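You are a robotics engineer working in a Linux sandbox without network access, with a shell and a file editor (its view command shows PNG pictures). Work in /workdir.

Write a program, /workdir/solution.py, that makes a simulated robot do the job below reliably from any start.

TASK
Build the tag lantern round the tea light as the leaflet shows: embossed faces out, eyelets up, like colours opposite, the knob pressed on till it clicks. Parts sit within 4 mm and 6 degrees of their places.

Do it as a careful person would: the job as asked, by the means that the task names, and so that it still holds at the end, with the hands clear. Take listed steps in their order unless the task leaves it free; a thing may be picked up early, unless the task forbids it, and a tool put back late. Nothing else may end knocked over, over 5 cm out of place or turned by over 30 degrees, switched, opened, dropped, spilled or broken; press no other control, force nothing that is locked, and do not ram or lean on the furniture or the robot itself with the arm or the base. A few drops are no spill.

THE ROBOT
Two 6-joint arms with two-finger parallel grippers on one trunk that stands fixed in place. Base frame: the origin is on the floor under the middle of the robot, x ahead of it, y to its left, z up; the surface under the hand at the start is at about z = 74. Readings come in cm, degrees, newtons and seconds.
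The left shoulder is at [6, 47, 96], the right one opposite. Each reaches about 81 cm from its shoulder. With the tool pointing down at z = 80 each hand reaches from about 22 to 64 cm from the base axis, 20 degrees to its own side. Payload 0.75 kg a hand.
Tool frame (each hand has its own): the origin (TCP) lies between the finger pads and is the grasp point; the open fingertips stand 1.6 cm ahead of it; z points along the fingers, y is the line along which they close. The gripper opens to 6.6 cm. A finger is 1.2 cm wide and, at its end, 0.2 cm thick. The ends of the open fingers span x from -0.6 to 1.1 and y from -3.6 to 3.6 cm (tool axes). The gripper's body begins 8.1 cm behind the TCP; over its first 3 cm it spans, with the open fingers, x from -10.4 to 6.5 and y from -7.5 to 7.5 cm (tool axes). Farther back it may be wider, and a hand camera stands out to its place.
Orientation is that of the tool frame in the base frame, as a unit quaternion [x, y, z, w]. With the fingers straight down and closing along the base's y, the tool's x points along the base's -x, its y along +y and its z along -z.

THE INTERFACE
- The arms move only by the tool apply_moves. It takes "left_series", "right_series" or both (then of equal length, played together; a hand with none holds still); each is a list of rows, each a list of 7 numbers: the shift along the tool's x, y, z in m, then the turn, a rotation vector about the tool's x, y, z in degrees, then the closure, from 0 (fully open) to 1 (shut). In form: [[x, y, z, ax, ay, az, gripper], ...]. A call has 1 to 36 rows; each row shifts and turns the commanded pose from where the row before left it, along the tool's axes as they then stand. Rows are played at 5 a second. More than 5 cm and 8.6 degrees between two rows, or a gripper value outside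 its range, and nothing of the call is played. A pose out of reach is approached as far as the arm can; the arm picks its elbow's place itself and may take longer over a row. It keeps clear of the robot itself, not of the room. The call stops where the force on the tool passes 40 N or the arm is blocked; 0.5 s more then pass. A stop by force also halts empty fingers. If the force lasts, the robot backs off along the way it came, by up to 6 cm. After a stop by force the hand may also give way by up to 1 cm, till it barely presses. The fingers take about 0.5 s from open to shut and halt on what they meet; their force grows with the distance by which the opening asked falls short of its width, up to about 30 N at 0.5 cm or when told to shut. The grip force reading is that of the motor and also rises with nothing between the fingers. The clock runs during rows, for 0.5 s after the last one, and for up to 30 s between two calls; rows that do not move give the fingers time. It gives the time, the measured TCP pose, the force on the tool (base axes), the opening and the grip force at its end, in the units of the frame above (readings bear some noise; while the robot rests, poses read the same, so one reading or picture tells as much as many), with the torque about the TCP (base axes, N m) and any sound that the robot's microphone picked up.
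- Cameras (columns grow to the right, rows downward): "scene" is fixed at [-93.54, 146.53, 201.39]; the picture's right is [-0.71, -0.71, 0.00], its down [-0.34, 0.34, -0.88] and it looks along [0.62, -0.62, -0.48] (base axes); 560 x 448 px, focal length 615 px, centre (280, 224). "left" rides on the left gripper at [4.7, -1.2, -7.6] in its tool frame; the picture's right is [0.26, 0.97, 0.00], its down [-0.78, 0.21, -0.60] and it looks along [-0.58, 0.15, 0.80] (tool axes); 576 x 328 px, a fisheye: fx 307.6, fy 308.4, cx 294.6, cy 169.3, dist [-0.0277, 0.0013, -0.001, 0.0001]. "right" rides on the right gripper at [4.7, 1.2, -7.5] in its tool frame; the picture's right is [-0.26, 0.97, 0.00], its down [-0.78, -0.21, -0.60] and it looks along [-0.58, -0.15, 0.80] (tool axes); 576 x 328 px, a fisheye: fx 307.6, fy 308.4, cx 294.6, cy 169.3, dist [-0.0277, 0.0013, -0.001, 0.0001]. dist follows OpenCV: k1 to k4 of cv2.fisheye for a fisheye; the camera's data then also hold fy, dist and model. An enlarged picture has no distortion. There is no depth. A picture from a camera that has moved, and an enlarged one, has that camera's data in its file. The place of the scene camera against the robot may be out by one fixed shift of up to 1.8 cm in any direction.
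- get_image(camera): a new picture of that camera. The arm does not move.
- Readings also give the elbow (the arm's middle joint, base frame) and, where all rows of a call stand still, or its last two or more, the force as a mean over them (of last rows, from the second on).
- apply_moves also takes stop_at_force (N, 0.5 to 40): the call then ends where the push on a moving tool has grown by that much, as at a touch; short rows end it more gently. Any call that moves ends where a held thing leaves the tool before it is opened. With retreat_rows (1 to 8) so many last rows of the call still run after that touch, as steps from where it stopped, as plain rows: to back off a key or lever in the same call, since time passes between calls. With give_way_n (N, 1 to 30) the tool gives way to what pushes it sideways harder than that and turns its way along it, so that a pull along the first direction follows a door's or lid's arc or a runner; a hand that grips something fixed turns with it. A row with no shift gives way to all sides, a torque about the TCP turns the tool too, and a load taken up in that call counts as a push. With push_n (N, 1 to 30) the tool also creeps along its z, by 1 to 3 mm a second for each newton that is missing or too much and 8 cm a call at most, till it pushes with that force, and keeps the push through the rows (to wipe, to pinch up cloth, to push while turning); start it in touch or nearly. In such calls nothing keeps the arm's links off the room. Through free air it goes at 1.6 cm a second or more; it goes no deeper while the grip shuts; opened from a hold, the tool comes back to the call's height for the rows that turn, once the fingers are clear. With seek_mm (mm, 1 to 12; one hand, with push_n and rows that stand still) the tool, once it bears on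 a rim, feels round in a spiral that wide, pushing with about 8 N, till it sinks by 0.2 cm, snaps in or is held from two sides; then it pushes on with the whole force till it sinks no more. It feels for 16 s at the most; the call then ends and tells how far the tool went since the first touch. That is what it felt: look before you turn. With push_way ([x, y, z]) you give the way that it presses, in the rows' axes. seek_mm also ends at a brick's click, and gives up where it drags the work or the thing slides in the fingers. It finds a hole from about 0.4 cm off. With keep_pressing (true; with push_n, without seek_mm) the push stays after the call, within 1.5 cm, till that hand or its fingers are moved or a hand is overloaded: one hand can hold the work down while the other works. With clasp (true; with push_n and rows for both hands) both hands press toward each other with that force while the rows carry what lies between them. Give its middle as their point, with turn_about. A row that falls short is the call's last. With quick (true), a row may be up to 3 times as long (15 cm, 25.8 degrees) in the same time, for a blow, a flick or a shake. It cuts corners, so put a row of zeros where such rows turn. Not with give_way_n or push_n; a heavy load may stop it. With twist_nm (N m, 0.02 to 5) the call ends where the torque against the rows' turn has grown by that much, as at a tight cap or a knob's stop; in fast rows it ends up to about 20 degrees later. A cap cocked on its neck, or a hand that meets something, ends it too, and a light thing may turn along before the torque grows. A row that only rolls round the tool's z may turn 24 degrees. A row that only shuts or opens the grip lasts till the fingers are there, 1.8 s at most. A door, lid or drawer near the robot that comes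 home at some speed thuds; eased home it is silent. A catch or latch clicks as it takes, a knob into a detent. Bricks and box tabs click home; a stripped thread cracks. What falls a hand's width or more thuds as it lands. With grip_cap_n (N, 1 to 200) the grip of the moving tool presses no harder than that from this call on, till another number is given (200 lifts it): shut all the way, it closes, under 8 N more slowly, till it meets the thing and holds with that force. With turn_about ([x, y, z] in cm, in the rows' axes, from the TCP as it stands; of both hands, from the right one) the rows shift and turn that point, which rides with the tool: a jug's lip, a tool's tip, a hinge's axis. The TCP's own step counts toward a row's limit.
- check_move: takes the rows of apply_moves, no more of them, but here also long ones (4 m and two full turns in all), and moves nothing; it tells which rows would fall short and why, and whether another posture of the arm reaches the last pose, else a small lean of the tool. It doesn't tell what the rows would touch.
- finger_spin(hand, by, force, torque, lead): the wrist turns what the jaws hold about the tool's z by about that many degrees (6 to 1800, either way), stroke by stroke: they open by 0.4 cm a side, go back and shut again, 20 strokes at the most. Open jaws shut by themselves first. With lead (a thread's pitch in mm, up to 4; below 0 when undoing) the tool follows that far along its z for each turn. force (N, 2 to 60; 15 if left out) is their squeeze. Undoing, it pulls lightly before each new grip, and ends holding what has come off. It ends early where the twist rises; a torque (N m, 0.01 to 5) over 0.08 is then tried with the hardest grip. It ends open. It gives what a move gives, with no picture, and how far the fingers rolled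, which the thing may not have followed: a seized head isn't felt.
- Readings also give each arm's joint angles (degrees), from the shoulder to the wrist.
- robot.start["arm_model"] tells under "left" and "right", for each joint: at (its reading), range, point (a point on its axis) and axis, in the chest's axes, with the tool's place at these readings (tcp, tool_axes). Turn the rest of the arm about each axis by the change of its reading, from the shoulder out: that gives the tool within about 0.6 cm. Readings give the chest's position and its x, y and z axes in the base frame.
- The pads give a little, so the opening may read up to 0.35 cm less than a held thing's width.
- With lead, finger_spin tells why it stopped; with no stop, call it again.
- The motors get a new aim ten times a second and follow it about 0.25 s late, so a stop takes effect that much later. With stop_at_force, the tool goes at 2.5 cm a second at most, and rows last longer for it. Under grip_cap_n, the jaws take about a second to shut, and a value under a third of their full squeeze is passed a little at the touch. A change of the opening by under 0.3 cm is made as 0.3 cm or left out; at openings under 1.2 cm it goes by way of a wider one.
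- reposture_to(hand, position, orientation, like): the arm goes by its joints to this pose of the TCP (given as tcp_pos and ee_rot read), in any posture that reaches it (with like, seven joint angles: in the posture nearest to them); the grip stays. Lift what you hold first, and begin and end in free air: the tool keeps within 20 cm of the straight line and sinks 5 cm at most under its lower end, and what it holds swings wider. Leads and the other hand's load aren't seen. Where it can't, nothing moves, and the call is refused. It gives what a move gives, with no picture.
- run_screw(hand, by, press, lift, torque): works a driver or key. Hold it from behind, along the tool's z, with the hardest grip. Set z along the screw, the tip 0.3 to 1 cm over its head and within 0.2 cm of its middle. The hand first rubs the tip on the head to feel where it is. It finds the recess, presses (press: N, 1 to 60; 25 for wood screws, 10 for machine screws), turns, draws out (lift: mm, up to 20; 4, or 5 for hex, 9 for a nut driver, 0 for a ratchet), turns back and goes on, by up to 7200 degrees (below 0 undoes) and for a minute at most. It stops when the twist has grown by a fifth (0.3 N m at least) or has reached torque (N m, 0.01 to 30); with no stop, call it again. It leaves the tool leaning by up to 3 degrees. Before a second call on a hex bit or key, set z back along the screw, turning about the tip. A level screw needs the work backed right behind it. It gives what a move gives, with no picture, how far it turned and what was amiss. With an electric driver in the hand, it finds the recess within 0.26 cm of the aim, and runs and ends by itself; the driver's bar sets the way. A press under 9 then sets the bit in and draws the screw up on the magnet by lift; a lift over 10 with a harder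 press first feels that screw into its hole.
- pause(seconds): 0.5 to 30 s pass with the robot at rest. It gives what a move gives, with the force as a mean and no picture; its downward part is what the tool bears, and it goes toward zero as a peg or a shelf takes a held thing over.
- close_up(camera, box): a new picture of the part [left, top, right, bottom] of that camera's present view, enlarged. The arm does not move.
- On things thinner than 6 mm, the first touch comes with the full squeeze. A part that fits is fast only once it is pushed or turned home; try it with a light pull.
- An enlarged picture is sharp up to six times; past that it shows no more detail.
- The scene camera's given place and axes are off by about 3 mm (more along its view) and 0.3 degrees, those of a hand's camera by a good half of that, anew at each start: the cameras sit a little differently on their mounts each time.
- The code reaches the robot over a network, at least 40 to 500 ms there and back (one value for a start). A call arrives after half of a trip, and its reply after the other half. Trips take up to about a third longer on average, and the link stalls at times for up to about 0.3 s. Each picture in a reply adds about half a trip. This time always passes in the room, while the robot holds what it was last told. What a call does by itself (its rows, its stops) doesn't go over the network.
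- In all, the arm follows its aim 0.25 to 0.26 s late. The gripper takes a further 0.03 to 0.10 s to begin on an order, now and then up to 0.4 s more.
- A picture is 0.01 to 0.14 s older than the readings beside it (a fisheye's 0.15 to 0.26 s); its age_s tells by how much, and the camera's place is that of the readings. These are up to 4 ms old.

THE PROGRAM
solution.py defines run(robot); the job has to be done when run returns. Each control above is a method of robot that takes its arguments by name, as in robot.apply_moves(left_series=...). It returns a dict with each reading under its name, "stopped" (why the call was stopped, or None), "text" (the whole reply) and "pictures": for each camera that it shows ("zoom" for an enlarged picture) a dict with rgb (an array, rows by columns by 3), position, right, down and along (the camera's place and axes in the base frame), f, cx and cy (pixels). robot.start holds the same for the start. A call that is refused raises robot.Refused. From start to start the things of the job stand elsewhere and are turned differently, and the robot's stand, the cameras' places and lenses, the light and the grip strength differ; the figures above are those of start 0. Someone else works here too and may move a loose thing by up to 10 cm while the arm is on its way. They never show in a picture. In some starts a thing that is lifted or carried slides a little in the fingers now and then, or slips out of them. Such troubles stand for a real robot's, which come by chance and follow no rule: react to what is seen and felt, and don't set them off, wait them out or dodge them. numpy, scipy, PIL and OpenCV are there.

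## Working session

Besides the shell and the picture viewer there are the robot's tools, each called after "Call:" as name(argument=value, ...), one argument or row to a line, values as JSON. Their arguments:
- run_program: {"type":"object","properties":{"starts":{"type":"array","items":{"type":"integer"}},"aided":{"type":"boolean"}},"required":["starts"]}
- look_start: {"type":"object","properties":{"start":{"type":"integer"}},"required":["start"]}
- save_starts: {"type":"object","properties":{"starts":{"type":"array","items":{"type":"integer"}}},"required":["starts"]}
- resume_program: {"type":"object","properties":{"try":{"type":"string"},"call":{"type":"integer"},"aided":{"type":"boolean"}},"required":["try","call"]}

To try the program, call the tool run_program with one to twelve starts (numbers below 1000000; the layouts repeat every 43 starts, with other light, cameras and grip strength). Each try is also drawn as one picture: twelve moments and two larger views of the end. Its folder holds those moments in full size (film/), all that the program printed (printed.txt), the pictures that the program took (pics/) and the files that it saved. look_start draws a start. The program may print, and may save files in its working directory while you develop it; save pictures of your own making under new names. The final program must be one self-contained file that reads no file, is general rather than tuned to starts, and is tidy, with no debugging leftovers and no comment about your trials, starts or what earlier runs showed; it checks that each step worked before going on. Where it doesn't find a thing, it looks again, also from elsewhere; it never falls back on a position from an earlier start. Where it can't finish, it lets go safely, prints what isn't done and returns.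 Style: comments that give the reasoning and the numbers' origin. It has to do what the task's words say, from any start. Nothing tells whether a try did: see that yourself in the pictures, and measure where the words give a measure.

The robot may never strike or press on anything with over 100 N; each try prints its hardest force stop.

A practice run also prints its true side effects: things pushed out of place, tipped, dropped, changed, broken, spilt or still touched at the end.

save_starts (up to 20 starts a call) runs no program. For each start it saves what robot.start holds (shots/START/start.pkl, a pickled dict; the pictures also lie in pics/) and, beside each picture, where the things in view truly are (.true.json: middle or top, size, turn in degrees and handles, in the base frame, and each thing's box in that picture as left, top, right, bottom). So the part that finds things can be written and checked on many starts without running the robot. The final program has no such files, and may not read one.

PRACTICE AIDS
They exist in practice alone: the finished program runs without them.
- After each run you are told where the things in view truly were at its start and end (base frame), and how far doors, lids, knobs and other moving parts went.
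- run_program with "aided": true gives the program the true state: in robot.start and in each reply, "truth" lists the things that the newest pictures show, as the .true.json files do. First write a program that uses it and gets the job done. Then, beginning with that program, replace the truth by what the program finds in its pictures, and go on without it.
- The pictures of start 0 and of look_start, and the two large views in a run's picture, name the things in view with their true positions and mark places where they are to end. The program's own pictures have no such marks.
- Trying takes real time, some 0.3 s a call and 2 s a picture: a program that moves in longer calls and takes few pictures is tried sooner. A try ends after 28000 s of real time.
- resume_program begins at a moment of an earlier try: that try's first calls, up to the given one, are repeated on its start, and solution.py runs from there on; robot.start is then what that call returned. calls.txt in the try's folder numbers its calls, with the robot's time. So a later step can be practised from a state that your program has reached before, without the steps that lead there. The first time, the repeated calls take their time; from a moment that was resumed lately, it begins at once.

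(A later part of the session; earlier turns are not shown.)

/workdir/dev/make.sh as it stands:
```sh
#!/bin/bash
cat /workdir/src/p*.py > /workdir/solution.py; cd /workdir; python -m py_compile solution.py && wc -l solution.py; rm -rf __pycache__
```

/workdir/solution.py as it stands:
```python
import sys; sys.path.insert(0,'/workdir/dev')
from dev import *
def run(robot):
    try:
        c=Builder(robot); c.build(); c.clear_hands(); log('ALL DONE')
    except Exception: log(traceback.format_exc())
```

```bash
cd /workdir && cat src/p15_colours.py src/p20_shapes.py
```

```text
# ======================================================================================
# Colours. Each test takes pixels (R, G, B) and tells from 0 to 1 how well they fit.
# ======================================================================================

def ramp(value, none, full):
    return np.clip((value - none) / (full - none), 0, 1)


def white_balance(rgb, gain):
    """The gains that bring the lit table top to the colour for which these tests are made; in a picture
    with little of it, the gains so far. Whatever a camera's cast, the table is the yellowest large area."""
    pixels = rgb.reshape(-1, 3)[::7] + 1.0
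    tints, enough = pixels[:, 1:] / pixels[:, :1], int(0.15 * len(pixels))
    may_be = (pixels[:, 0] > 60) & (tints[:, 0] > 0.6) & (tints[:, 1] < 0.9)  # neither dark, copper nor grey
    yellowest = np.argsort(np.where(may_be, tints[:, 1], np.inf))[:enough]
    wood = pixels[may_be & (np.abs(tints - np.median(tints[yellowest], axis=0)) < 0.14).all(1)]
    if len(wood) < enough:
        return gain
    low, high = np.percentile(wood[:, 0], [50, 90])
    return np.array([187, 146, 96]) / np.median(wood[(wood[:, 0] >= low) & (wood[:, 0] <= high)], axis=0)


def is_black(rgb):
    return ramp(rgb.max(-1), 95, 60)


def is_walnut(rgb):
    return ramp(rgb[..., 0], 170, 140) * ramp(rgb[..., 0] - rgb[..., 2], -4, 4)


def is_pink(rgb):
    red = rgb[..., 0] + 8
    return ramp(rgb[..., 1] / red, 0.66, 0.54) * ramp((rgb[..., 2] - rgb[..., 1]) / red, -0.10, -0.02)


def is_teal(rgb):
    return ramp((rgb[..., 1] - rgb[..., 0]) / (rgb[..., 1] + 12), 0.04, 0.2)


def is_copper(rgb):
    red = rgb[..., 0] + 4
    return np.maximum(ramp(rgb[..., 1] / red, 0.64, 0.54) * ramp((rgb[..., 1] - rgb[..., 2]) / red, 0.02, 0.08),
                      0.7 * ramp(red, 215, 245))


def is_white(rgb):
    """In the shade, white takes on the table's brown."""
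    return (0.35 + 0.65 * ramp(rgb[..., 2] / (rgb[..., 0] + 4), 0.55, 0.68)) * ramp(rgb[..., 1], 50, 80)


def is_card(rgb):
    red = rgb[..., 0] + 4
    return (ramp(rgb[..., 1] / red, 0.55, 0.65) * ramp(rgb[..., 1] / red, 0.98, 0.9)
            * ramp(rgb[..., 2] / red, 0.82, 0.72) * ramp(red, 45, 75))


# The tests above only tell an edge's inside from its outside. These must pick a part out of the whole table.

def is_dark_wood(rgb):
    red = rgb[..., 0] + 2
    return ramp(red, 160, 135) * ramp(red, 30, 45) * ramp(np.abs(rgb[..., 1] / red - 0.77), 0.19, 0.12)


def is_red_copper(rgb):
    red = rgb[..., 0] + 2
    return ramp(rgb[..., 1] / red, 0.64, 0.56) * ramp((rgb[..., 1] - rgb[..., 2]) / red, 0.06, 0.12)


def is_pale(rgb):
    """Whatever the light's tint, white has much more blue in it than the table (96) or the boards."""
    return ramp(rgb[..., 2], 100, 220)


def is_jet(rgb):
    return ramp(rgb.max(-1), 80, 52)


# ======================================================================================
# Shapes: what the parts and the hand look like, as edges to be found in pictures and
# convex solids that hide what lies behind them.
# ======================================================================================

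class Shape:
    """Edge samples (point, direction, the normals of both faces) and convex solids."""

    def __init__(self, *colours):
        self.colours = colours  # tests for what lies inside an edge; most parts have just one
        self.samples = np.zeros((0, 16))
        self.solids = []
        self.corners = np.zeros((0, 3))
        self.dots = np.zeros((0, 3))  # along the solids' edges, for measuring gaps

    def edge(self, a, b, n1, n2, smooth=False, inner=False, colour=0, sided=False, step=0.2, margin=0.08):
        """A smooth edge shows only as an outline; behind an inner one lies the part itself;
        a sided one is the rim of its first face, and shows only with that."""
        a, b = np.array(a, float), np.array(b, float)
        length = np.linalg.norm(b - a)
        margin = min(margin, length / 3)
        count = max(1, int(round((length - 2 * margin) / step)))
        at = margin + (np.arange(count) + 0.5) * (length - 2 * margin) / count
        rest = np.r_[(b - a) / length, unit(np.array([n1, n2], float)).ravel(), smooth, inner, colour, sided]
        rows = np.c_[a + at[:, None] * rest[:3], np.tile(rest, (count, 1))]
        self.samples = np.vstack([self.samples, rows])

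    def loop(self, corners, face, hole=False, **options):
        """The rim of a flat face, or of a hole in it; corners run anticlockwise about `face`."""
        for a, b in zip(corners, np.roll(corners, -1, axis=0)):
            self.edge(a, b, face, np.cross(b - a, face) * (-1 if hole else 1), **options)

    def solid(self, points, edges=True, **options):
        hull, dots = ConvexHull(points), [self.dots]
        for i, neighbours in enumerate(hull.neighbors):
            for j in neighbours[neighbours > i]:
                n1, n2 = hull.equations[i, :3], hull.equations[j, :3]
                if n1 @ n2 < 0.9999:
                    a, b = points[np.intersect1d(hull.simplices[i], hull.simplices[j])]
                    dots.append(np.linspace(a, b, min(int(np.linalg.norm(b - a) / 0.7), 24) + 2))
                    if edges:
                        self.edge(a, b, n1, n2, **{"smooth": n1 @ n2 > 0.75, **options})
        dots = np.vstack(dots)
        self.dots = dots[np.unique(np.round(dots / 0.25), axis=0, return_index=True)[1]]
        self.solids.append(hull_planes(points))
        self.corners = np.vstack([self.corners, points])
        self.low, self.high = self.corners.min(0), self.corners.max(0)
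        return self

    def distance(self, points, far=6.0):
        """How near the nearest of the points comes (never overstated; below 0 inside)."""
        points = points[((points > self.low - far) & (points < self.high + far)).all(1)]
        if not len(points):
            return far
        return min(far, *((points @ planes[:, :3].T + planes[:, 3]).max(1).min() for planes in self.solids))

    def hides(self, eye, points):
        """Which of the points the solids hide from the eye (both in the shape's frame)."""
        hidden = np.zeros(len(points), bool)
        if not len(points) or (np.maximum(eye, points.max(0)) < self.low).any() or (
                np.minimum(eye, points.min(0)) > self.high).any():
            return hidden
        way = eye - points
        far = np.linalg.norm(way, axis=1)
        way = way / far[:, None]
        for planes in self.solids:
            if (planes[:, :3] @ eye + planes[:, 3]).max() < 0:
                continue  # the camera's own housing
            height = points @ planes[:, :3].T + planes[:, 3] + 0.015  # an edge must not hide itself
            rate = way @ planes[:, :3].T
            cross = -height / np.where(np.abs(rate) < 1e-9, 1e-9, rate)
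            enter = np.where(rate < 0, cross, 0).max(1).clip(0)
            leave = np.where(rate >= 0, cross, np.inf).min(1)
            hidden |= enter < np.minimum(leave, far)
        return hidden


def gap_between(shape, T, other, U):
    """The gap between two shapes: where convex solids meet, an edge of one enters the other."""
    across = inverse(U) @ T
    corners = apply(across, shape.corners)
    apart = np.maximum(corners.min(0) - other.high, other.low - corners.max(0)).max()
    if apart > 3:
        return apart
    near = other.distance(apply(across, shape.dots))
    return min(near, shape.distance(apply(inverse(across), other.dots)))


def square(half, z, centre=(0, 0)):
    return np.array([[centre[0] + half * x, centre[1] + half * y, z]
                     for x, y in ((1, -1), (1, 1), (-1, 1), (-1, -1))])


def circle(radius, z, centre=(0, 0), sides=24):
    return round_stack((radius, z), sides=sides) + [centre[0], centre[1], 0]


TABLE_Z = 74.0
BOARD_Z = TABLE_Z + 0.8
FOOT_HEIGHT = 2.2
PITCH = 3.15  # sockets, posts and the frame's holes lie this far from both centre lines
CORNERS = [np.array([x * PITCH, y * PITCH, 0.0]) for x, y in ((1, 1), (-1, 1), (-1, -1), (1, -1))]
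SOCKET_DEPTH = 1.6
RECESS_DEPTH = 0.5
POST_LENGTH = 12.6
PIN_LENGTH = 0.8
TAG_WIDTH, TAG_HEIGHT = 5.4, 10.8
FRAME_HEIGHT = 1.0
SPIGOT_DEPTH = 1.0
CUPOLA_TOP = 3.6
FINGER_END = (-0.16, 0.8), (0, 0.28), 1.6  # its span along the tool's x, outward from the pad, and its z


def make_foot():
    """Origin: the middle of the top face."""
    shape = Shape(is_walnut)
    shape.solid(square_stack((5, -FOOT_HEIGHT), (5, 0)), edges=False)
    shape.loop(square(5, 0), UP, margin=0.5, step=0.3)
    shape.loop(square(5, -FOOT_HEIGHT)[::-1], -UP, margin=0.5, step=0.6)
    for corner in CORNERS:
        shape.loop(square(0.825, 0, corner), UP, hole=True, inner=True, margin=0.12)
    shape.loop(circle(2.0, 0, sides=40), UP, hole=True, inner=True, step=0.4)
    return shape


def make_post():
    """Origin: the middle of the lower end. A groove 0.32 wide runs down each face."""
    shape = Shape(is_black)
    top = POST_LENGTH
    shape.solid(square_stack((0.8, 0), (0.8, top)), edges=False)
    shape.solid(round_stack((0.35, top), (0.35, top + 0.5), (0.15, top + PIN_LENGTH), sides=8), edges=False)
    for k in range(4):
        x, y, _ = turn([0, 0, 90 * k]).T
        shape.edge(0.8 * (x + y), 0.8 * (x + y) + (top - 0.15) * UP, x, y, step=0.3)
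        for side in (y, -y):
            lip, mouth = 0.8 * x + 0.16 * side, 0.8 * x + 0.24 * side + top * UP
            shape.edge(lip, lip + (top - 0.3) * UP, x, -side, inner=True, step=0.7)
            shape.edge(lip, 0.8 * (x + side), x, -UP, step=0.08, margin=0.05)
            shape.edge(mouth, 0.8 * (x + side) + top * UP, x, UP, step=0.1, margin=0.04)
            shape.edge(mouth, mouth - 0.35 * x, -side, UP, inner=True, step=0.1, margin=0.04)
    return shape


def make_tag(colour):
    """Origin: the middle of the lower edge; the embossed, coloured face looks along +x."""
    shape = Shape(colour, is_card)
    y, z = TAG_WIDTH / 2, TAG_HEIGHT
    face = np.array([[0.1, y, 0], [0.1, y, z - 0.73], [0.1, y - 0.73, z],
                     [0.1, 0.73 - y, z], [0.1, -y, z - 0.73], [0.1, -y, 0]])
    shape.solid(np.vstack([face, face * [-1, 1, 1]]), edges=False)
    x = np.array([1.0, 0, 0])
    for a, b in zip(face, np.roll(face, -1, axis=0)):
        # The coloured face counts wherever it shows; the bare back and rim only where they make the outline.
        rim = unit(np.cross(b - a, x))
        shape.edge(a, b, x, rim, sided=True, step=0.25)
        shape.edge(a, b, rim, x, smooth=True, colour=1, sided=True, step=0.25)
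        shape.edge(a - 0.2 * x, b - 0.2 * x, rim, -x, smooth=True, colour=1, step=0.25)
    return shape


def make_tea_light():
    """Origin: the middle of the underside."""
    shape = Shape(is_white).solid(round_stack((1.9, 0), (1.9, 1.65), sides=40))
    return shape.solid(round_stack((0.3, 1.65), (0.42, 2.3), (0.05, 3.6), sides=8), edges=False)


def make_frame():
    """Origin: the middle of the underside."""
    shape = Shape(is_walnut)
    for k in range(4):
        shape.solid(box_corners((2.2, 4.5), (-4.5, 4.5), (0, FRAME_HEIGHT)) @ turn([0, 0, 90 * k]), edges=False)
    for z, way in ((FRAME_HEIGHT, 1), (0, -1)):
        shape.loop(square(4.5, z)[::way], way * UP, step=0.3)
        shape.loop(square(2.2, z)[::way], way * UP, hole=True, inner=True, step=0.3)
    for corner in CORNERS:
        shape.loop(circle(0.4, FRAME_HEIGHT, corner, sides=12), UP, hole=True, inner=True)
    return shape


def make_roof():
    """Origin: the middle of the eaves' underside; below it the spigot, above the cupola and its pin."""
    shape = Shape(is_copper)
    shape.solid(square_stack((4.3, 0), (4.3, 0.2), (1.47, 1.97)), step=0.3)
    shape.solid(square_stack((1.49, 1.96), (1.49, CUPOLA_TOP - 0.2), (1.3, CUPOLA_TOP)), inner=True, step=0.15)
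    shape.solid(round_stack((0.3, 0), (0.3, 0.6), (0.17, PIN_LENGTH), sides=12) + CUPOLA_TOP * UP, inner=True)
    return shape.solid(square_stack((2.1, -SPIGOT_DEPTH), (2.1, 0)), edges=False)


def make_knob():
    """Origin: the middle; the hole is in the flange, at the lower end."""
    shape = Shape(is_black).solid(round_stack((0.8, -1.1), (0.8, -0.9), (0.66, -0.7), sides=20), step=0.15)
    shape.loop(circle(0.3, -1.1, sides=12)[::-1], -UP, hole=True, inner=True)
    ball = (0.66, -0.7), (1.0, -0.2), (1.0, 0.6), (0.65, 1.0), (0.02, 1.1)
    return shape.solid(round_stack(*ball, sides=20), smooth=True, step=0.15)


def finger_section(x, y, z, opening, side):
    return box_corners(x, (side * (opening / 2 + y[0]), side * (opening / 2 + y[1])), (z,))


def make_fingertips(opening):
    """The fingers' last 3 cm in the tool frame, whose outline the hand's own camera sees."""
    shape = Shape(is_black)
    for side in (1, -1):
        root = finger_section((-1.24, 1.42), (0.29, 1.5), -1.4, opening, side)
        shape.solid(np.vstack([finger_section(*FINGER_END, opening, side), root]), smooth=True, step=0.08)
    shape.samples = shape.samples[shape.samples[:, 2] > -1.3]
    return shape


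@functools.lru_cache(None)
def make_hand(opening, margin=0.0):
    """The hand in its tool frame: two wedge fingers, the rail, the motor, two cameras and the wrist."""
    shape = Shape()
    m = margin
    sections = (FINGER_END, ((-2.8, 2.8), (0.35, 2.2), -4.0), ((-2.8, 2.8), (0.45, 2.7), -5.5),
                ((-2.1, 2.1), (0.45, 2.7), -8.1))
    for side in (1, -1):
        shape.solid(np.vstack([finger_section(np.add(x, (-m, m)), np.add(y, (-m, m)), z + m * (z > 0), opening, side)
                               for x, y, z in sections]), edges=False)
    for x, y, z in (((-2.2, 2.2), (-7.5, 7.5), (-10.8, -8.1)), ((-3.6, 3.6), (-4.5, 4.5), (-11.0, -10.2)),
                    ((-4.2, 2.2), (-3.0, 3.0), (-20.0, -10.2)), ((-13.5, -4.0), (-2.4, 2.4), (-15.0, -9.4)),
                    ((2.2, 6.5), (-2.4, 2.4), (-10.6, -8.1)), ((-4.2, 4.2), (-4.2, 4.2), (-23.0, -17.0))):
        shape.solid(box_corners(*[(low - m, high + m) for low, high in (x, y, z)]), edges=False)
    return shape


def make_blocks(*boxes):
    """An obstacle made of boxes, each given by its ranges in x, y and z."""
    shape = Shape()
    for box in boxes:
        shape.solid(box_corners(*box), edges=False)
    return shape


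# The boards' origins are the middles of their top faces, x pointing away from the robot.
SLAB = (-13, 13), (-13, 13), (TABLE_Z - BOARD_Z, 0)
POST_PLACES = [(8.5, y) for y in (-9, -3, 3, 9)]
TAG_PLACES = [(x, y) for x in (4, 10) for y in (-5.5, 5.5)]
POST_BOARD = make_blocks(SLAB, ((6.7, 10.3), (-10.9, 10.9), (0, 1.4)),
                         *[((-8.5, -0.5), (y - 0.5, y + 0.5), (0, 0.8)) for y in (2.3, 9.9)])
TAG_BOARD = make_blocks(SLAB, ((-9.5, -3.4), (1.4, 7.5), (0, 1.0)),
                        *[((x - 1, x + 1), (y - 3.2, y + 3.2), (0, 2.2)) for x, y in TAG_PLACES])
FOREARM = make_blocks(((-3.2, 3.2), (-3.2, 3.2), (-3, 33)))
FOOT, POST, TEA_LIGHT, FRAME, ROOF = make_foot(), make_post(), make_tea_light(), make_frame(), make_roof()
PINK_TAG, TEAL_TAG, KNOB = make_tag(is_pink), make_tag(is_teal), make_knob()
```

```bash
cd /workdir && cat src/p30_vision.py
```

```text
# ======================================================================================
# Vision: poses are found by laying the shapes' edges on the edges in the pictures.
# ======================================================================================

class Body:
    """A frame with an uncertain pose against its parent (the base if there is none).

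    `doubt` is the spread of that pose along and about its own axes."""

    def __init__(self, T, shape=None, parent=None, doubt=(0,) * 6, name=""):
        self.T, self.shape, self.parent, self.name = T, shape, parent, name
        self.doubt = np.array(doubt, float)

    @property
    def world(self):
        return self.T if self.parent is None else self.parent.world @ self.T

    @property
    def at(self):
        return self.world[:3, 3]

    @property
    def middle(self):
        return apply(self.world, (self.shape.low + self.shape.high) / 2)

    def attach(self, parent):
        """Changes the parent and leaves the body where it is."""
        self.T, self.parent = self.world if parent is None else inverse(parent.world) @ self.world, parent

    def rides_on(self, other):
        return self is other or (self.parent is not None and self.parent.rides_on(other))


def put(bodies, poses):
    for body, T in zip(bodies, poses):
        body.T = T


def best_of(body, starts, attempt):
    """Makes an attempt at fitting a body from each start; keeps the pose that it rates best, and tells that rating."""
    tries = []
    for start in starts:
        body.T = start
        tries.append((attempt(), body.T))
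    rating, body.T = max(tries, key=lambda tried: tried[0])
    return rating


class View:
    """A picture, the camera that took it, and the bodies that may stand in its way."""

    def __init__(self, picture, camera, blockers=(), gain=1.0):
        self.lens = {key: value for key, value in picture.items() if key != "rgb"}
        self.rgb = picture["rgb"].astype(np.float32) * np.float32(gain)
        self.soft = cv2.GaussianBlur(self.rgb, (0, 0), 0.9)
        self.camera, self.blockers = camera, list(blockers)
        self.size = np.array(self.rgb.shape[1::-1])

    def project(self, points):
        return project(self.lens, apply(inverse(self.camera.world), points))

    def sees(self, points, bodies=(), border=3):
        eye = self.camera.world
        pixels = self.project(points)
        seen = ((pixels > border) & (pixels < self.size - border)).all(1) & ((points - eye[:3, 3]) @ eye[:3, 2] > 1)
        blockers = [(body.shape, body.world) for body in dict.fromkeys([*bodies, *self.blockers])]
        seen[seen] = in_sight(eye[:3, 3], points[seen], blockers)
        return seen

    def colours(self, pixels):
        grid = (np.asarray(pixels) - 0.5).astype(np.float32)
        flat = grid.reshape(len(grid), -1, 2)
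        taken = cv2.remap(self.soft, flat[..., 0], flat[..., 1], cv2.INTER_LINEAR, borderMode=cv2.BORDER_REPLICATE)
        return taken.reshape(grid.shape[:-1] + (3,))


def in_sight(eye, points, blockers):
    """Which of the points the eye sees past the blockers, given as (shape, pose)."""
    seen = np.ones(len(points), bool)
    for shape, T in blockers:
        back = inverse(T)
        seen[seen] = ~shape.hides(apply(back, eye), apply(back, points[seen]))
    return seen


def project(lens, points):
    """Pixels of points that are given in the camera's axes."""
    if "dist" in lens:
        radius = np.maximum(np.linalg.norm(points[..., :2], axis=-1), 1e-9)
        angle = np.arctan2(radius, points[..., 2])
        bend = sum(k * np.minimum(angle, 1.6) ** (2 * i + 2) for i, k in enumerate(lens["dist"]))
        scale = angle * (1 + bend) / radius
    else:
        scale = 1 / np.maximum(points[..., 2], 1e-3)
    return points[..., :2] * scale[..., None] * [lens["f"], lens.get("fy", lens["f"])] + [lens["cx"], lens["cy"]]


class Edges:
    """The edge samples of one body that one view shows, and how they move with the free poses."""

    def __init__(self, view, body, others, free, most=260):
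        T, eye = body.world, view.camera.at
        rows = body.shape.samples
        sight = unit(apply(inverse(T), eye) - rows[:, :3])
        facing = np.c_[(sight * rows[:, 6:9]).sum(1), (sight * rows[:, 9:12]).sum(1)]
        smooth, inner, _, sided = rows[:, 12:].T > 0
        outline = facing.min(1) < 0
        keep = np.where(sided, facing[:, 0], facing.max(1)) > 0
        keep &= (outline | ~smooth) & (np.abs((sight * rows[:, 3:6]).sum(1)) < 0.995)
        keep[keep] = view.sees(apply(T, rows[keep, :3]), others)
        index = np.flatnonzero(keep)
        if len(index) > most:
            index = index[np.linspace(0, len(index) - 1, most).astype(int)]
        rows = rows[index]
        self.view, self.body, self.count = view, body, len(index)
        self.outer = ((outline | sided) & ~inner)[index]
        self.colour = rows[:, 14].astype(int)
        self.mirrors = (sided & (facing[:, 0] < 0.35))[index]  # a glossy face, seen at a grazing angle
        self.points = points = apply(T, rows[:, :3])
        self.pixels = view.project(points)
        slope = np.stack([view.project(points + 0.01 * axis) - self.pixels for axis in np.eye(3)], -1) / 0.01
        self.tangent = unit(np.einsum("nij,nj->ni", slope, rows[:, 3:6] @ T[:3, :3].T))
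        normal = self.tangent[:, ::-1] * [1, -1]
        pull = np.einsum("ni,nij->nj", normal, slope)
        away = (rows[:, 6:9] * ~sided[index, None] + rows[:, 9:12]) @ T[:3, :3].T
        outward = np.where((pull * away).sum(1) < 0, -1, 1)[:, None]
        self.normal, pull = normal * outward, pull * outward
        self.swell = np.linalg.norm(pull, axis=1) * self.outer  # pixels for each cm that the outline grows
        columns = []
        for node in free:
            W = node.world
            sign = int(body.rides_on(node)) - int(view.camera.rides_on(node))
            columns += [sign * pull @ W[:3, :3], sign * RAD * np.cross(points - W[:3, 3], pull) @ W[:3, :3]]
        self.jacobian = np.hstack(columns) if columns else np.zeros((self.count, 0))

    def scan(self, reach):
        """Edge strength (0 to 1) and colour gradient at each pixel step across the samples."""
        steps = np.arange(-reach - 3, reach + 4)
        across = self.pixels[:, None] + steps[None, :, None] * self.normal[:, None]
        # Averaging along the edge calms the camera's grain and the parts' textures.
        rgb = sum(self.view.colours(across + k * self.tangent[:, None]) for k in (-4, -2, 0, 2, 4)) / 5
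        gradient = np.linalg.norm(rgb[:, 4:-2] - rgb[:, 2:-4], axis=-1)
        # A step counts in proportion to the brightness there, so dark parts get their due.
        contrast = gradient / (rgb[:, 3:-3].mean(-1) + 25)
        strength = contrast ** 2 / (contrast ** 2 + 0.11 ** 2)
        own = np.choose(self.colour[:, None], [test(rgb) for test in self.body.shape.colours])
        own = np.maximum(own, 0.8 * self.mirrors[:, None])
        inside, outside = own[:, :-6], own[:, 6:]
        fits = np.where(self.outer[:, None], inside * (1 - 0.35 * outside), 0.3 + 0.7 * np.maximum(inside, outside))
        return strength * fits, gradient


class Fit:
    """Moves the free bodies, within their doubt, until the targets' edges lie on the pictures'."""

    def __init__(self, views, targets, free):
        self.views, self.targets, self.free = views, targets, free
        self.start = [node.T for node in free]
        self.spread = np.maximum(np.concatenate([node.doubt for node in free]), 1e-4)
        self.random = np.random.default_rng(0)

    def edges(self):
        found = [Edges(view, body, self.targets, self.free) for view in self.views for body in self.targets]
        return [edges for edges in found if edges.count]

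    def offset(self):
        """How far the free bodies have gone from their starts, in units of their doubt."""
        gone = [inverse(start) @ node.T for start, node in zip(self.start, self.free)]
        return np.concatenate([np.r_[T[:3, 3], turn_of(T)] for T in gone]) / self.spread

    def move(self, step):
        for node, six in zip(self.free, (step * self.spread).reshape(-1, 6)):
            node.T = node.T @ twist(six)

    def search(self, scale=1.0):
        """A random search that narrows round by round; edges are blurred to match its width."""
        groups = self.edges()
        if not groups:
            return self
        J = np.vstack([edges.jacobian for edges in groups]) * self.spread
        reach = int(np.clip(2.8 * scale * np.percentile(np.linalg.norm(J, axis=1), 85), 6, 110))
        strength = np.vstack([edges.scan(reach)[0] for edges in groups]).astype(np.float32)
        rows, gone = np.arange(len(J))[None] * strength.shape[1], self.offset()
        # The few samples that alone tell of some direction count more than the many that say the same.
        weight = np.sqrt((J @ np.linalg.inv(J.T @ J + 4 * np.eye(len(gone))) * J).sum(1) + 1e-9)
        weight = (weight / weight.sum()).astype(np.float32)
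        tries = self.random.normal(size=(1500, len(gone))) * scale * 1.2
        tries[0] = 0
        blur = reach / 9
        while True:
            table = cv2.dilate(strength, np.ones((1, 2 * int(blur / 2) + 1), np.uint8))
            table = cv2.GaussianBlur(table, (2 * int(2 * blur) + 1, 1), blur * 0.7)
            table -= 0.6 * cv2.blur(table, (2 * int(4 * blur) + 1, 1))  # busy texture is no edge
            table[:, [0, -1]] = 0
            moved = tries.astype(np.float32) @ J.T.astype(np.float32)
            taken = table.ravel()[rows + np.clip(moved + (reach + 0.5), 0, 2 * reach).astype(np.int32)]
            worth = taken @ weight - 0.0015 * ((tries + gone) ** 2).sum(1)
            best = tries[np.argsort(-worth)[:40]]
            if blur < 1.3:
                break
            # New tries scatter round the best ones by about the blur, in every direction that shows.
            scatter = np.linalg.inv(J.T @ J / len(J) / (0.6 * blur) ** 2 + np.eye(len(gone)) / (0.5 * scale) ** 2)
            noise = self.random.normal(size=(760, len(gone))) @ np.linalg.cholesky(scatter).T
            tries = np.vstack([best, best[(self.random.random(760) ** 2 * 40).astype(int)] + noise])
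            blur *= 0.68
        self.move(best[0])
        return self

    def polish(self, reaches=(6, 4, 3)):
        """Robust least squares on the nearest strong edge of each sample."""
        for reach in reaches:
            groups = self.edges()
            if not groups:
                break
            J = np.vstack([edges.jacobian for edges in groups]) * self.spread
            # Blur makes a part look some 0.2 mm larger or smaller; on a small one that would pass for distance.
            J = np.c_[J, np.vstack([0.02 * np.outer(edges.swell, [edges.body is body for body in self.targets])
                                    for edges in groups])]
            miss, weight = (np.concatenate(part) for part in zip(*(nearest_edge(edges, reach) for edges in groups)))
            step, gone = np.zeros(J.shape[1]), np.r_[self.offset(), np.zeros(len(self.targets))]
            for _ in range(5):
                # Neighbouring samples err alike, so each counts as if it were good to 2 pixels only.
                w = weight / (1 + ((miss - J @ step) / (0.25 * reach)) ** 2) / 2.0 ** 2
                information = J.T @ (J * w[:, None]) + np.eye(len(step))
                step = np.linalg.solve(information, J.T @ (w * miss) - gone)
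            self.move(step[:len(self.spread)])
        return self

    def run(self):
        return self.search(1.0).search(0.3).polish()

    def support(self, body=None):
        """The share of the samples in sight that lie on an edge, and how many are in sight."""
        groups = [edges for edges in self.edges() if body in (None, edges.body)]
        if not groups:
            return 0.0, 0
        miss, weight = (np.concatenate(part) for part in zip(*(nearest_edge(edges, 3) for edges in groups)))
        return float(np.mean(ramp(weight, 0.1, 0.4) * (np.abs(miss) < 1.6))), len(miss)

    def merit(self, few, enough):
        """That share, marked down when less than `enough` samples are in sight: `few` may fit by chance."""
        share, count = self.support()
        return share * ramp(count, few, enough)


def nearest_edge(edges, reach):
    """For each sample: how many pixels outward the best edge lies, and how strong it is."""
    strength, gradient = edges.scan(reach + 1)
    before, here, after = gradient[:, :-2], gradient[:, 1:-1], gradient[:, 2:]
    steps = np.arange(-reach, reach + 1)
    worth = strength[:, 1:-1] * ((here >= before) & (here > after)) * np.exp(-0.5 * (steps / reach) ** 2)
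    row, best = np.arange(len(worth)), worth.argmax(1)
    a, b, c = before[row, best], here[row, best], after[row, best]
    return steps[best] + np.clip(0.5 * (a - c) / np.minimum(a - 2 * b + c, -1e-6), -0.5, 0.5), worth[row, best]
```

```bash
cd /workdir && cat src/p55_survey.py
```

```text
# ======================================================================================
# The survey: the arms' offsets, and where the parts lie.
# ======================================================================================

GRID_STEP = 0.5
GRID = np.stack(np.meshgrid(np.arange(24, 68, GRID_STEP), np.arange(-62, 54, GRID_STEP), indexing="ij"), -1)


def around(place, radius):
    return np.linalg.norm(GRID - place[:2], axis=-1) < radius


def patches(views, test, width, heights, known=()):
    """A map of the table: how much each place looks like a patch of that colour and width."""
    total, count = np.zeros((2, GRID[..., 0].size))
    for view, z in itertools.product(views, heights):
        points = np.c_[GRID.reshape(-1, 2), np.full(len(total), z)]
        seen = view.sees(points, known)
        if seen.any():
            total[seen] += test(view.colours(view.project(points[seen])))
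            count[seen] += 1
    share = (total / (count + 0.3 * len(heights))).reshape(GRID.shape[:2])
    inner, outer = (cv2.blur(share, (2 * int(size / GRID_STEP / 2) + 1,) * 2) for size in (0.8 * width, width + 5))
    return inner - outer


def peaks(score, count, least=0.05):
    """The best places on a map, 4 cm or more apart."""
    score, found = score.copy(), []
    while len(found) < count and score.max() > least:
        found.append(GRID[np.unravel_index(score.argmax(), score.shape)])
        score[around(found[-1], 4)] = 0
    return found


def board_pose(score, places):
    """The pose of a board that puts all its places on high spots of a map."""
    best = -np.inf, None
    for yaw in range(-30, 31, 2):
        steps = np.round(np.array(places) @ turn([0, 0, yaw])[:2, :2].T / GRID_STEP).astype(int)
        total = sum(np.roll(np.sqrt(score.clip(0)), -step, (0, 1)) for step in steps)
        if total.max() > best[0]:
            best = total.max(), upright([*GRID[np.unravel_index(total.argmax(), total.shape)], BOARD_Z], yaw)
    return best[1]


def axis_turns(tilts, apart):
    """Turns that tilt the z axis by these angles, in directions about `apart` degrees from each other."""
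    return [turn(tilt * heading(way)) for tilt in tilts
            for way in np.linspace(0, 360, max(1, round(360 * np.sin(tilt * RAD) / apart)), endpoint=False)]


# How a loose part shows from afar (colour, width, height), and how it may lie: the height of its
# origin over the ground and the doubt of that, the turns to try and the doubt of the tilt round each.
Look = collections.namedtuple("Look", "test width height origin depth turns tilt")
QUARTER = [turn([0, 0, yaw]) for yaw in range(0, 90, 15)]
LOOKS = {FOOT: Look(is_dark_wood, 10, 76.0, FOOT_HEIGHT, 1.2, QUARTER, 3),
         FRAME: Look(is_dark_wood, 9, 76.3, 0.7, 0.6, QUARTER, 6),
         ROOF: Look(is_red_copper, 8, 76.5, 1.3, 0.6, QUARTER, 7),
         TEA_LIGHT: Look(is_pale, 3.8, 76.0, 0.2, 0.4, axis_turns((0, 15, 30), 20), 7),
         KNOB: Look(is_jet, 2, 75.6, 1.05, 0.25, axis_turns(range(0, 181, 30), 30), 10)}
ENOUGH_SUPPORT = 0.55


class Survey(Cell):
    def __init__(self, robot):
        super().__init__(robot)
        self.foot, self.tea_light = Body(np.eye(4), FOOT, name="foot"), Body(np.eye(4), TEA_LIGHT, name="tea light")
        self.frame, self.roof = Body(np.eye(4), FRAME, name="frame"), Body(np.eye(4), ROOF, name="roof")
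        self.knob = Body(np.eye(4), KNOB, name="knob")
        self.posts, self.tags = [], []

    def survey(self):
        # Until the parts are known, the hands keep above all that may stand on the table, and off the shelf.
        unknown = Body(np.eye(4), make_blocks(((25, 70), (-55, 45), (70, 90)), ((63, 90), (-30, 30), (70, 102)),
                                              ((51, 100), (51, 110), (60, 112))))
        self.furniture.append(unknown)
        self.find_mount(self.left)
        self.find_mount(self.right)
        self.calibrate()
        left, right = self.overlook(self.left), self.overlook(self.right)
        self.posts = self.find_board(self.left, left, POST_BOARD, POST_PLACES, {POST: is_jet})
        self.tags = self.find_board(self.right, right, TAG_BOARD, TAG_PLACES, {PINK_TAG: is_pink, TEAL_TAG: is_teal})
        # From the tag board's middle, the table begins 20 cm nearer. The leaflet begins 15 cm or more farther
        # and leans back by 29 degrees; the shelf begins 11 cm farther and 89 cm to the left.
        x, y, _ = self.tags[0].parent.at
        leaflet = np.vstack([box_corners((x + front, x + 45), (-60, 30), (z,)) for front, z in ((15, 74), (29.5, 101))])
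        shelf = make_blocks(((x + 10.5, 100), (y + 88, 110), (60, 112)))
        self.furniture += [Body(np.eye(4), Shape().solid(leaflet, edges=False)), Body(np.eye(4), shelf)]
        self.furniture.remove(unknown)
        self.table_front = x - 19
        self.open_table = (GRID[..., 0] > self.table_front) & ((GRID[..., 0] < x + 16) | (GRID[..., 1] > 30))
        self.find(self.left, self.frame, left)
        self.find(self.left, self.tea_light, left)
        self.find(self.right, self.roof, right)

    def park(self, arm):
        side = np.sign(arm.shoulder[1])
        aside = tool([32, 40 * side, 105], -20 * side)
        try:
            self.travel(arm, aside)
        except Trouble:
            self.draw_clear(arm)
            self.travel(arm, aside)

    def find_mount(self, arm):
        """A hand's camera may sit 6 mm off its given place, which is more than some grips are deep.
        Its own fingertips show by how much; if their background is poor, it looks again elsewhere."""
        fingers = Body(np.eye(4), make_fingertips(arm.reading("opening")))
        for _ in range(2):
            view = self.picture(arm)
            view.blockers, view.camera = [], Body(arm.mount, doubt=(0.15, 0.15, 0.3, 0.17, 0.17, 0.17))
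            if Fit([view], [fingers], [view.camera]).run().support()[0] > 0.7:
                arm.mount = view.camera.T
                return arm.refresh()
            self.park(arm)

    def calibrate(self):
        """Each joint truly stands some degrees off its reading. Both hands look at the foot from
        three sides; the offsets are those under which it is one foot, lying flat on the table."""
        for _ in range(3):
            sightings = []
            for arm in (self.left, self.right):
                arm.offsets, arm.doubt = np.zeros(6), RAW_DOUBT
            for arm in (self.left, self.right):
                self.park(self.other(arm))
                for slant, swing in ((35, 0), (50, 25), (40, -25)):
                    self.sight_foot(arm, slant, swing, bool(sightings))
                    sightings.append((arm, arm.joints(), inverse(self.foot.T) @ arm.hand.world))
                    misfit = self.solve_offsets(sightings)
            # If the foot was moved meanwhile, the sightings don't agree.
            if misfit < 4:
                self.left.doubt = self.right.doubt = HAND_DOUBT
                self.things.append(self.foot)
                return
        raise Trouble("the arms' offsets could not be measured")

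    def sight_foot(self, arm, slant, swing, known):
        """Lays the foot on a picture, with the hand taken to be where it is believed. A finger or the
        picture's edge may cut it off, so the likeliest patch gets a second look that is aimed at it."""
        look = LOOKS[FOOT]
        for spot in [self.foot.at[:2]] * known + [(46, -3), (37, -3), (55, -3), (42, 8), (42, -14)]:
            with contextlib.suppress(Trouble):  # a spot may be out of this arm's sight
                for _ in range(2):
                    points = np.r_[spot, look.height] + square_stack((6, 0))
                    azimuth = bearing(spot - arm.shoulder[:2]) + swing
                    self.travel(arm, self.viewpoint(arm, points, 30, slant, [azimuth]), 3)
                    score = patches([self.overview(arm)], look.test, look.width, [look.height])
                    places = peaks(score * (np.abs(GRID[..., 1]) < 22), 2)
                    for place in places:
                        # The foot's edges all show, 0.9 of them or so. From a patch whose middle is 3 cm
                        # off, half of them may fit; the search is then made again from there.
                        share, view = self.examine(arm, self.foot, place)
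                        if share > 0.75 or self.try_turns([view], self.foot, self.foot.at) > 0.75:
                            return
                    if not places:
                        break
                    spot = places[0]
        raise Lost(self.foot)

    def solve_offsets(self, sightings):
        """Fits the offsets and the foot's place; returns the largest misfit, in units of the usual one."""
        def foot_at(x):
            return upright([x[12], x[13], TABLE_Z + FOOT_HEIGHT], x[14])

        def misfits(x):
            found = []
            for arm, joints, from_foot in sightings:
                hand = arm.kinematics.forward(joints + (x[:6] if arm is self.left else x[6:12]))
                quarter = 90 * np.round((yaw_of(hand @ inverse(from_foot)) - x[14]) / 90)
                found.append(difference(hand, foot_at(x) @ upright((0, 0, 0), quarter) @ from_foot))
            return np.r_[(np.array(found) / [0.2, 0.2, 0.3, 0.3, 0.3, 0.3]).ravel(), x[:12] / 4]

        guess = np.r_[self.left.offsets, self.right.offsets, self.foot.at[:2], yaw_of(self.foot.T)]
        fit = least_squares(misfits, guess)
        self.left.offsets, self.right.offsets, self.foot.T = fit.x[:6], fit.x[6:12], foot_at(fit.x)
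        return np.abs(fit.fun).max()

    def overview(self, arm):
        """The camera's whole view; the hands count as a little larger than they are, lest they pass for parts."""
        view = self.picture(arm)
        own = Body(arm.hand.T, make_hand(round(arm.reading("opening"), 1), 0.3))
        view.blockers = [own] + [Body(T, shape) for shape, T in self.other(arm).bodies()]
        return view

    def overlook(self, arm, again=0):
        """Four views of the arm's half of the table, of which the fingers hide much; `again`, from other places."""
        side, views = np.sign(arm.shoulder[1]), []
        self.park(self.other(arm))
        places = ((8, -20), (15, 0), (27, 0), (41, -15)), ((8, 0), (12, -35), (22, 20), (46, -30))
        for y, swing in places[again % 2]:
            with contextlib.suppress(Trouble):  # the other views may do
                self.travel(arm, tool((34 + 6 * again, y * side, 101), swing * side, -12 + 8 * again * (y < 16)), 3)
                views.append(self.overview(arm))
        return views

    def find_board(self, arm, views, shape, places, kinds):
        """Finds a board by the four parts that stand on it, and returns those."""
        for again in range(1, 4):
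            maps = {kind: patches(views, test, 2, (78, 80.5, 83)) for kind, test in kinds.items()}
            guess = board_pose(sum(maps.values()), places)
            board = Body(guess, shape, doubt=(0.7, 0.7, 0.02, 0.05, 0.05, 3), name="board")
            parts = []
            for x, y in places:
                near = around(apply(board.T, [x, y, 0]), 1.5)
                kind = max(maps, key=lambda kind: maps[kind][near].sum())
                parts.append(Body(upright((x, y, 0), 180), kind, board, name="post" if kind is POST else "tag"))
            self.things += [board] + parts
            points = np.vstack([apply(part.world, part.shape.corners) for part in parts])
            self.park(self.other(arm))
            self.travel(arm, self.viewpoint(arm, points, 34, 45, [yaw_of(board.T)]), 3)
            fit = Fit([self.picture(arm, points, 2)], parts, [board]).search().run()
            if min(fit.support(part)[0] for part in parts) > 0.25:
                return parts
            del self.things[-5:]
            views = self.overlook(arm, again % 3)
        raise Trouble(f"the {parts[0].name}s are nowhere to be seen")

    def ground(self, place):
        """The height of the table or board at a place."""
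        boards = [body for body in self.things if body.name == "board"]
        on_board = any(np.abs(apply(inverse(board.T), [*place[:2], 0])[:2]).max() < 13 for board in boards)
        return BOARD_Z if on_board else TABLE_Z

    def examine(self, arm, part, place):
        """Lays a part, turned every way it may lie, on an enlarged picture of a place."""
        look = LOOKS[part.shape]
        half = 0.6 * look.width
        view = self.picture(arm, np.r_[place, look.height] + square_stack((half, -1), (half, 2)), 1.5)
        part.parent = None
        return self.try_turns([view], part, [*place, self.ground(place) + look.origin]), view

    def try_turns(self, views, part, at):
        look = LOOKS[part.shape]
        part.doubt = np.array([0.7, 0.7, look.depth, look.tilt, look.tilt, 6])
        return best_of(part, [pose(at, R) for R in look.turns],
                       lambda: Fit(views, [part], [part]).search().search(0.4).polish((5, 3)).merit(10, 40))

    def find(self, arm, part, views=None):
        """Finds a loose part: first its colour from afar, then its edges from two sides."""
        if part.name in ("post", "tag") and self.look_again(arm, part):
            return self.things.append(part)
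        if part.shape not in LOOKS:
            raise Trouble(f"the {part.name} no longer stands, and can't be picked up lying flat")
        look, other = LOOKS[part.shape], self.other(arm)
        hope = 1.0 * (self.open_table & ~around(self.foot.at, 6))
        for arm, again in ((arm, 0), (arm, 1), (other, 0), (arm, 2), (other, 1)):
            score = patches(views or self.overlook(arm, again), look.test, look.width, [look.height], self.things)
            views = None
            hope.flat[(score * (hope > 0)).argmax()] = 1  # the likeliest place gets a look in every round
            for place in peaks(score * hope, 3):
                with contextlib.suppress(Trouble):  # a place may be out of this arm's sight
                    if self.inspect(arm, part, place):
                        return self.things.append(part)
                hope[around(place, 3)] *= 0.4  # so that others get their turn
        raise Trouble(f"the {part.name} is nowhere to be seen")

    def forget(self, part):
        self.things = [body for body in self.things if body is not part]
        part.attach(None)

    def look_again(self, arm, part):
        """Whether a part shows, from some two sides, about where it was thought to stand."""
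        points, believed = outline(part), part.T
        sight = [(body.shape, body.world) for body in self.things]
        self.park(self.other(arm))
        for swings in ((40, -40), (10, -65), (65, -10)):
            views = []
            for azimuth in bearing(part.at - arm.shoulder) + np.array(swings):
                self.travel(arm, self.viewpoint(arm, points, 28, 50, [azimuth], [(part.shape, part.world)], sight))
                views.append(self.picture(arm, points, 1.5))
            part.doubt = np.array([0.7, 0.7, 0.7, 3, 3, 4])
            Fit(views, [part], [part]).run()
            fit = Fit(views, [part], [part] + [view.camera.parent for view in views]).search(0.3).polish()
            if fit.support()[0] > 0.8 * ENOUGH_SUPPORT:
                return True
            part.T = believed
        return False

    def inspect(self, arm, part, place):
        """Whether a part lies at a place: what looks like it from one side must also do so from a second.
        Where these two don't agree, it looks from two other sides."""
        look = LOOKS[part.shape]
        points = np.r_[place, look.height] + square_stack((0.4 * look.width, 0))
        radial = bearing(points[0] - arm.shoulder)
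        sight = [(body.shape, body.world) for body in self.things if body is not part]
        self.park(self.other(arm))
        # The part may reach 7 cm above the table, and so may others that are yet to be found.
        low = [(make_blocks(((20, 70), (-62, 50), (70, 81))), np.eye(4))]
        distance = 15 + look.width
        for swing in (25, -35):
            self.travel(arm, self.viewpoint(arm, points, distance, 35, [radial + swing], low, sight), 3)
            share, first = self.examine(arm, part, place)
            if share < 0.8 * ENOUGH_SUPPORT:
                return False
            self.travel(arm, self.viewpoint(arm, points, distance, 55, [radial - swing], low, sight), 3)
            second = self.picture(arm, apply(part.world, part.shape.corners), 1.5)
            # One picture tells a tilt poorly, and the second is lined up by it; so a poor fit is made again.
            for enough in (0.7, ENOUGH_SUPPORT):
                Fit([second], [part], [arm.hand]).search(1.5).search(0.4)
                self.try_turns([first, second], part, part.at)
                fit = Fit([first, second], [part], [part, first.camera.parent, arm.hand]).search(0.3).polish()
                if fit.support()[0] > enough:
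                    return True
        return False
```

```bash
cd /workdir && dev/make.sh && awk 'length>120' solution.py | wc -l && grep -nE "open\(|pickle|truth|import os|start [0-9]|TODO|debug" solution.py; python -m pyflakes solution.py 2>&1 | head; rm -rf src_052; cp -r src src_052; cp solution.py solution_053.py
```

```text
2447 solution.py
0
python3.13: No module named pyflakes
```

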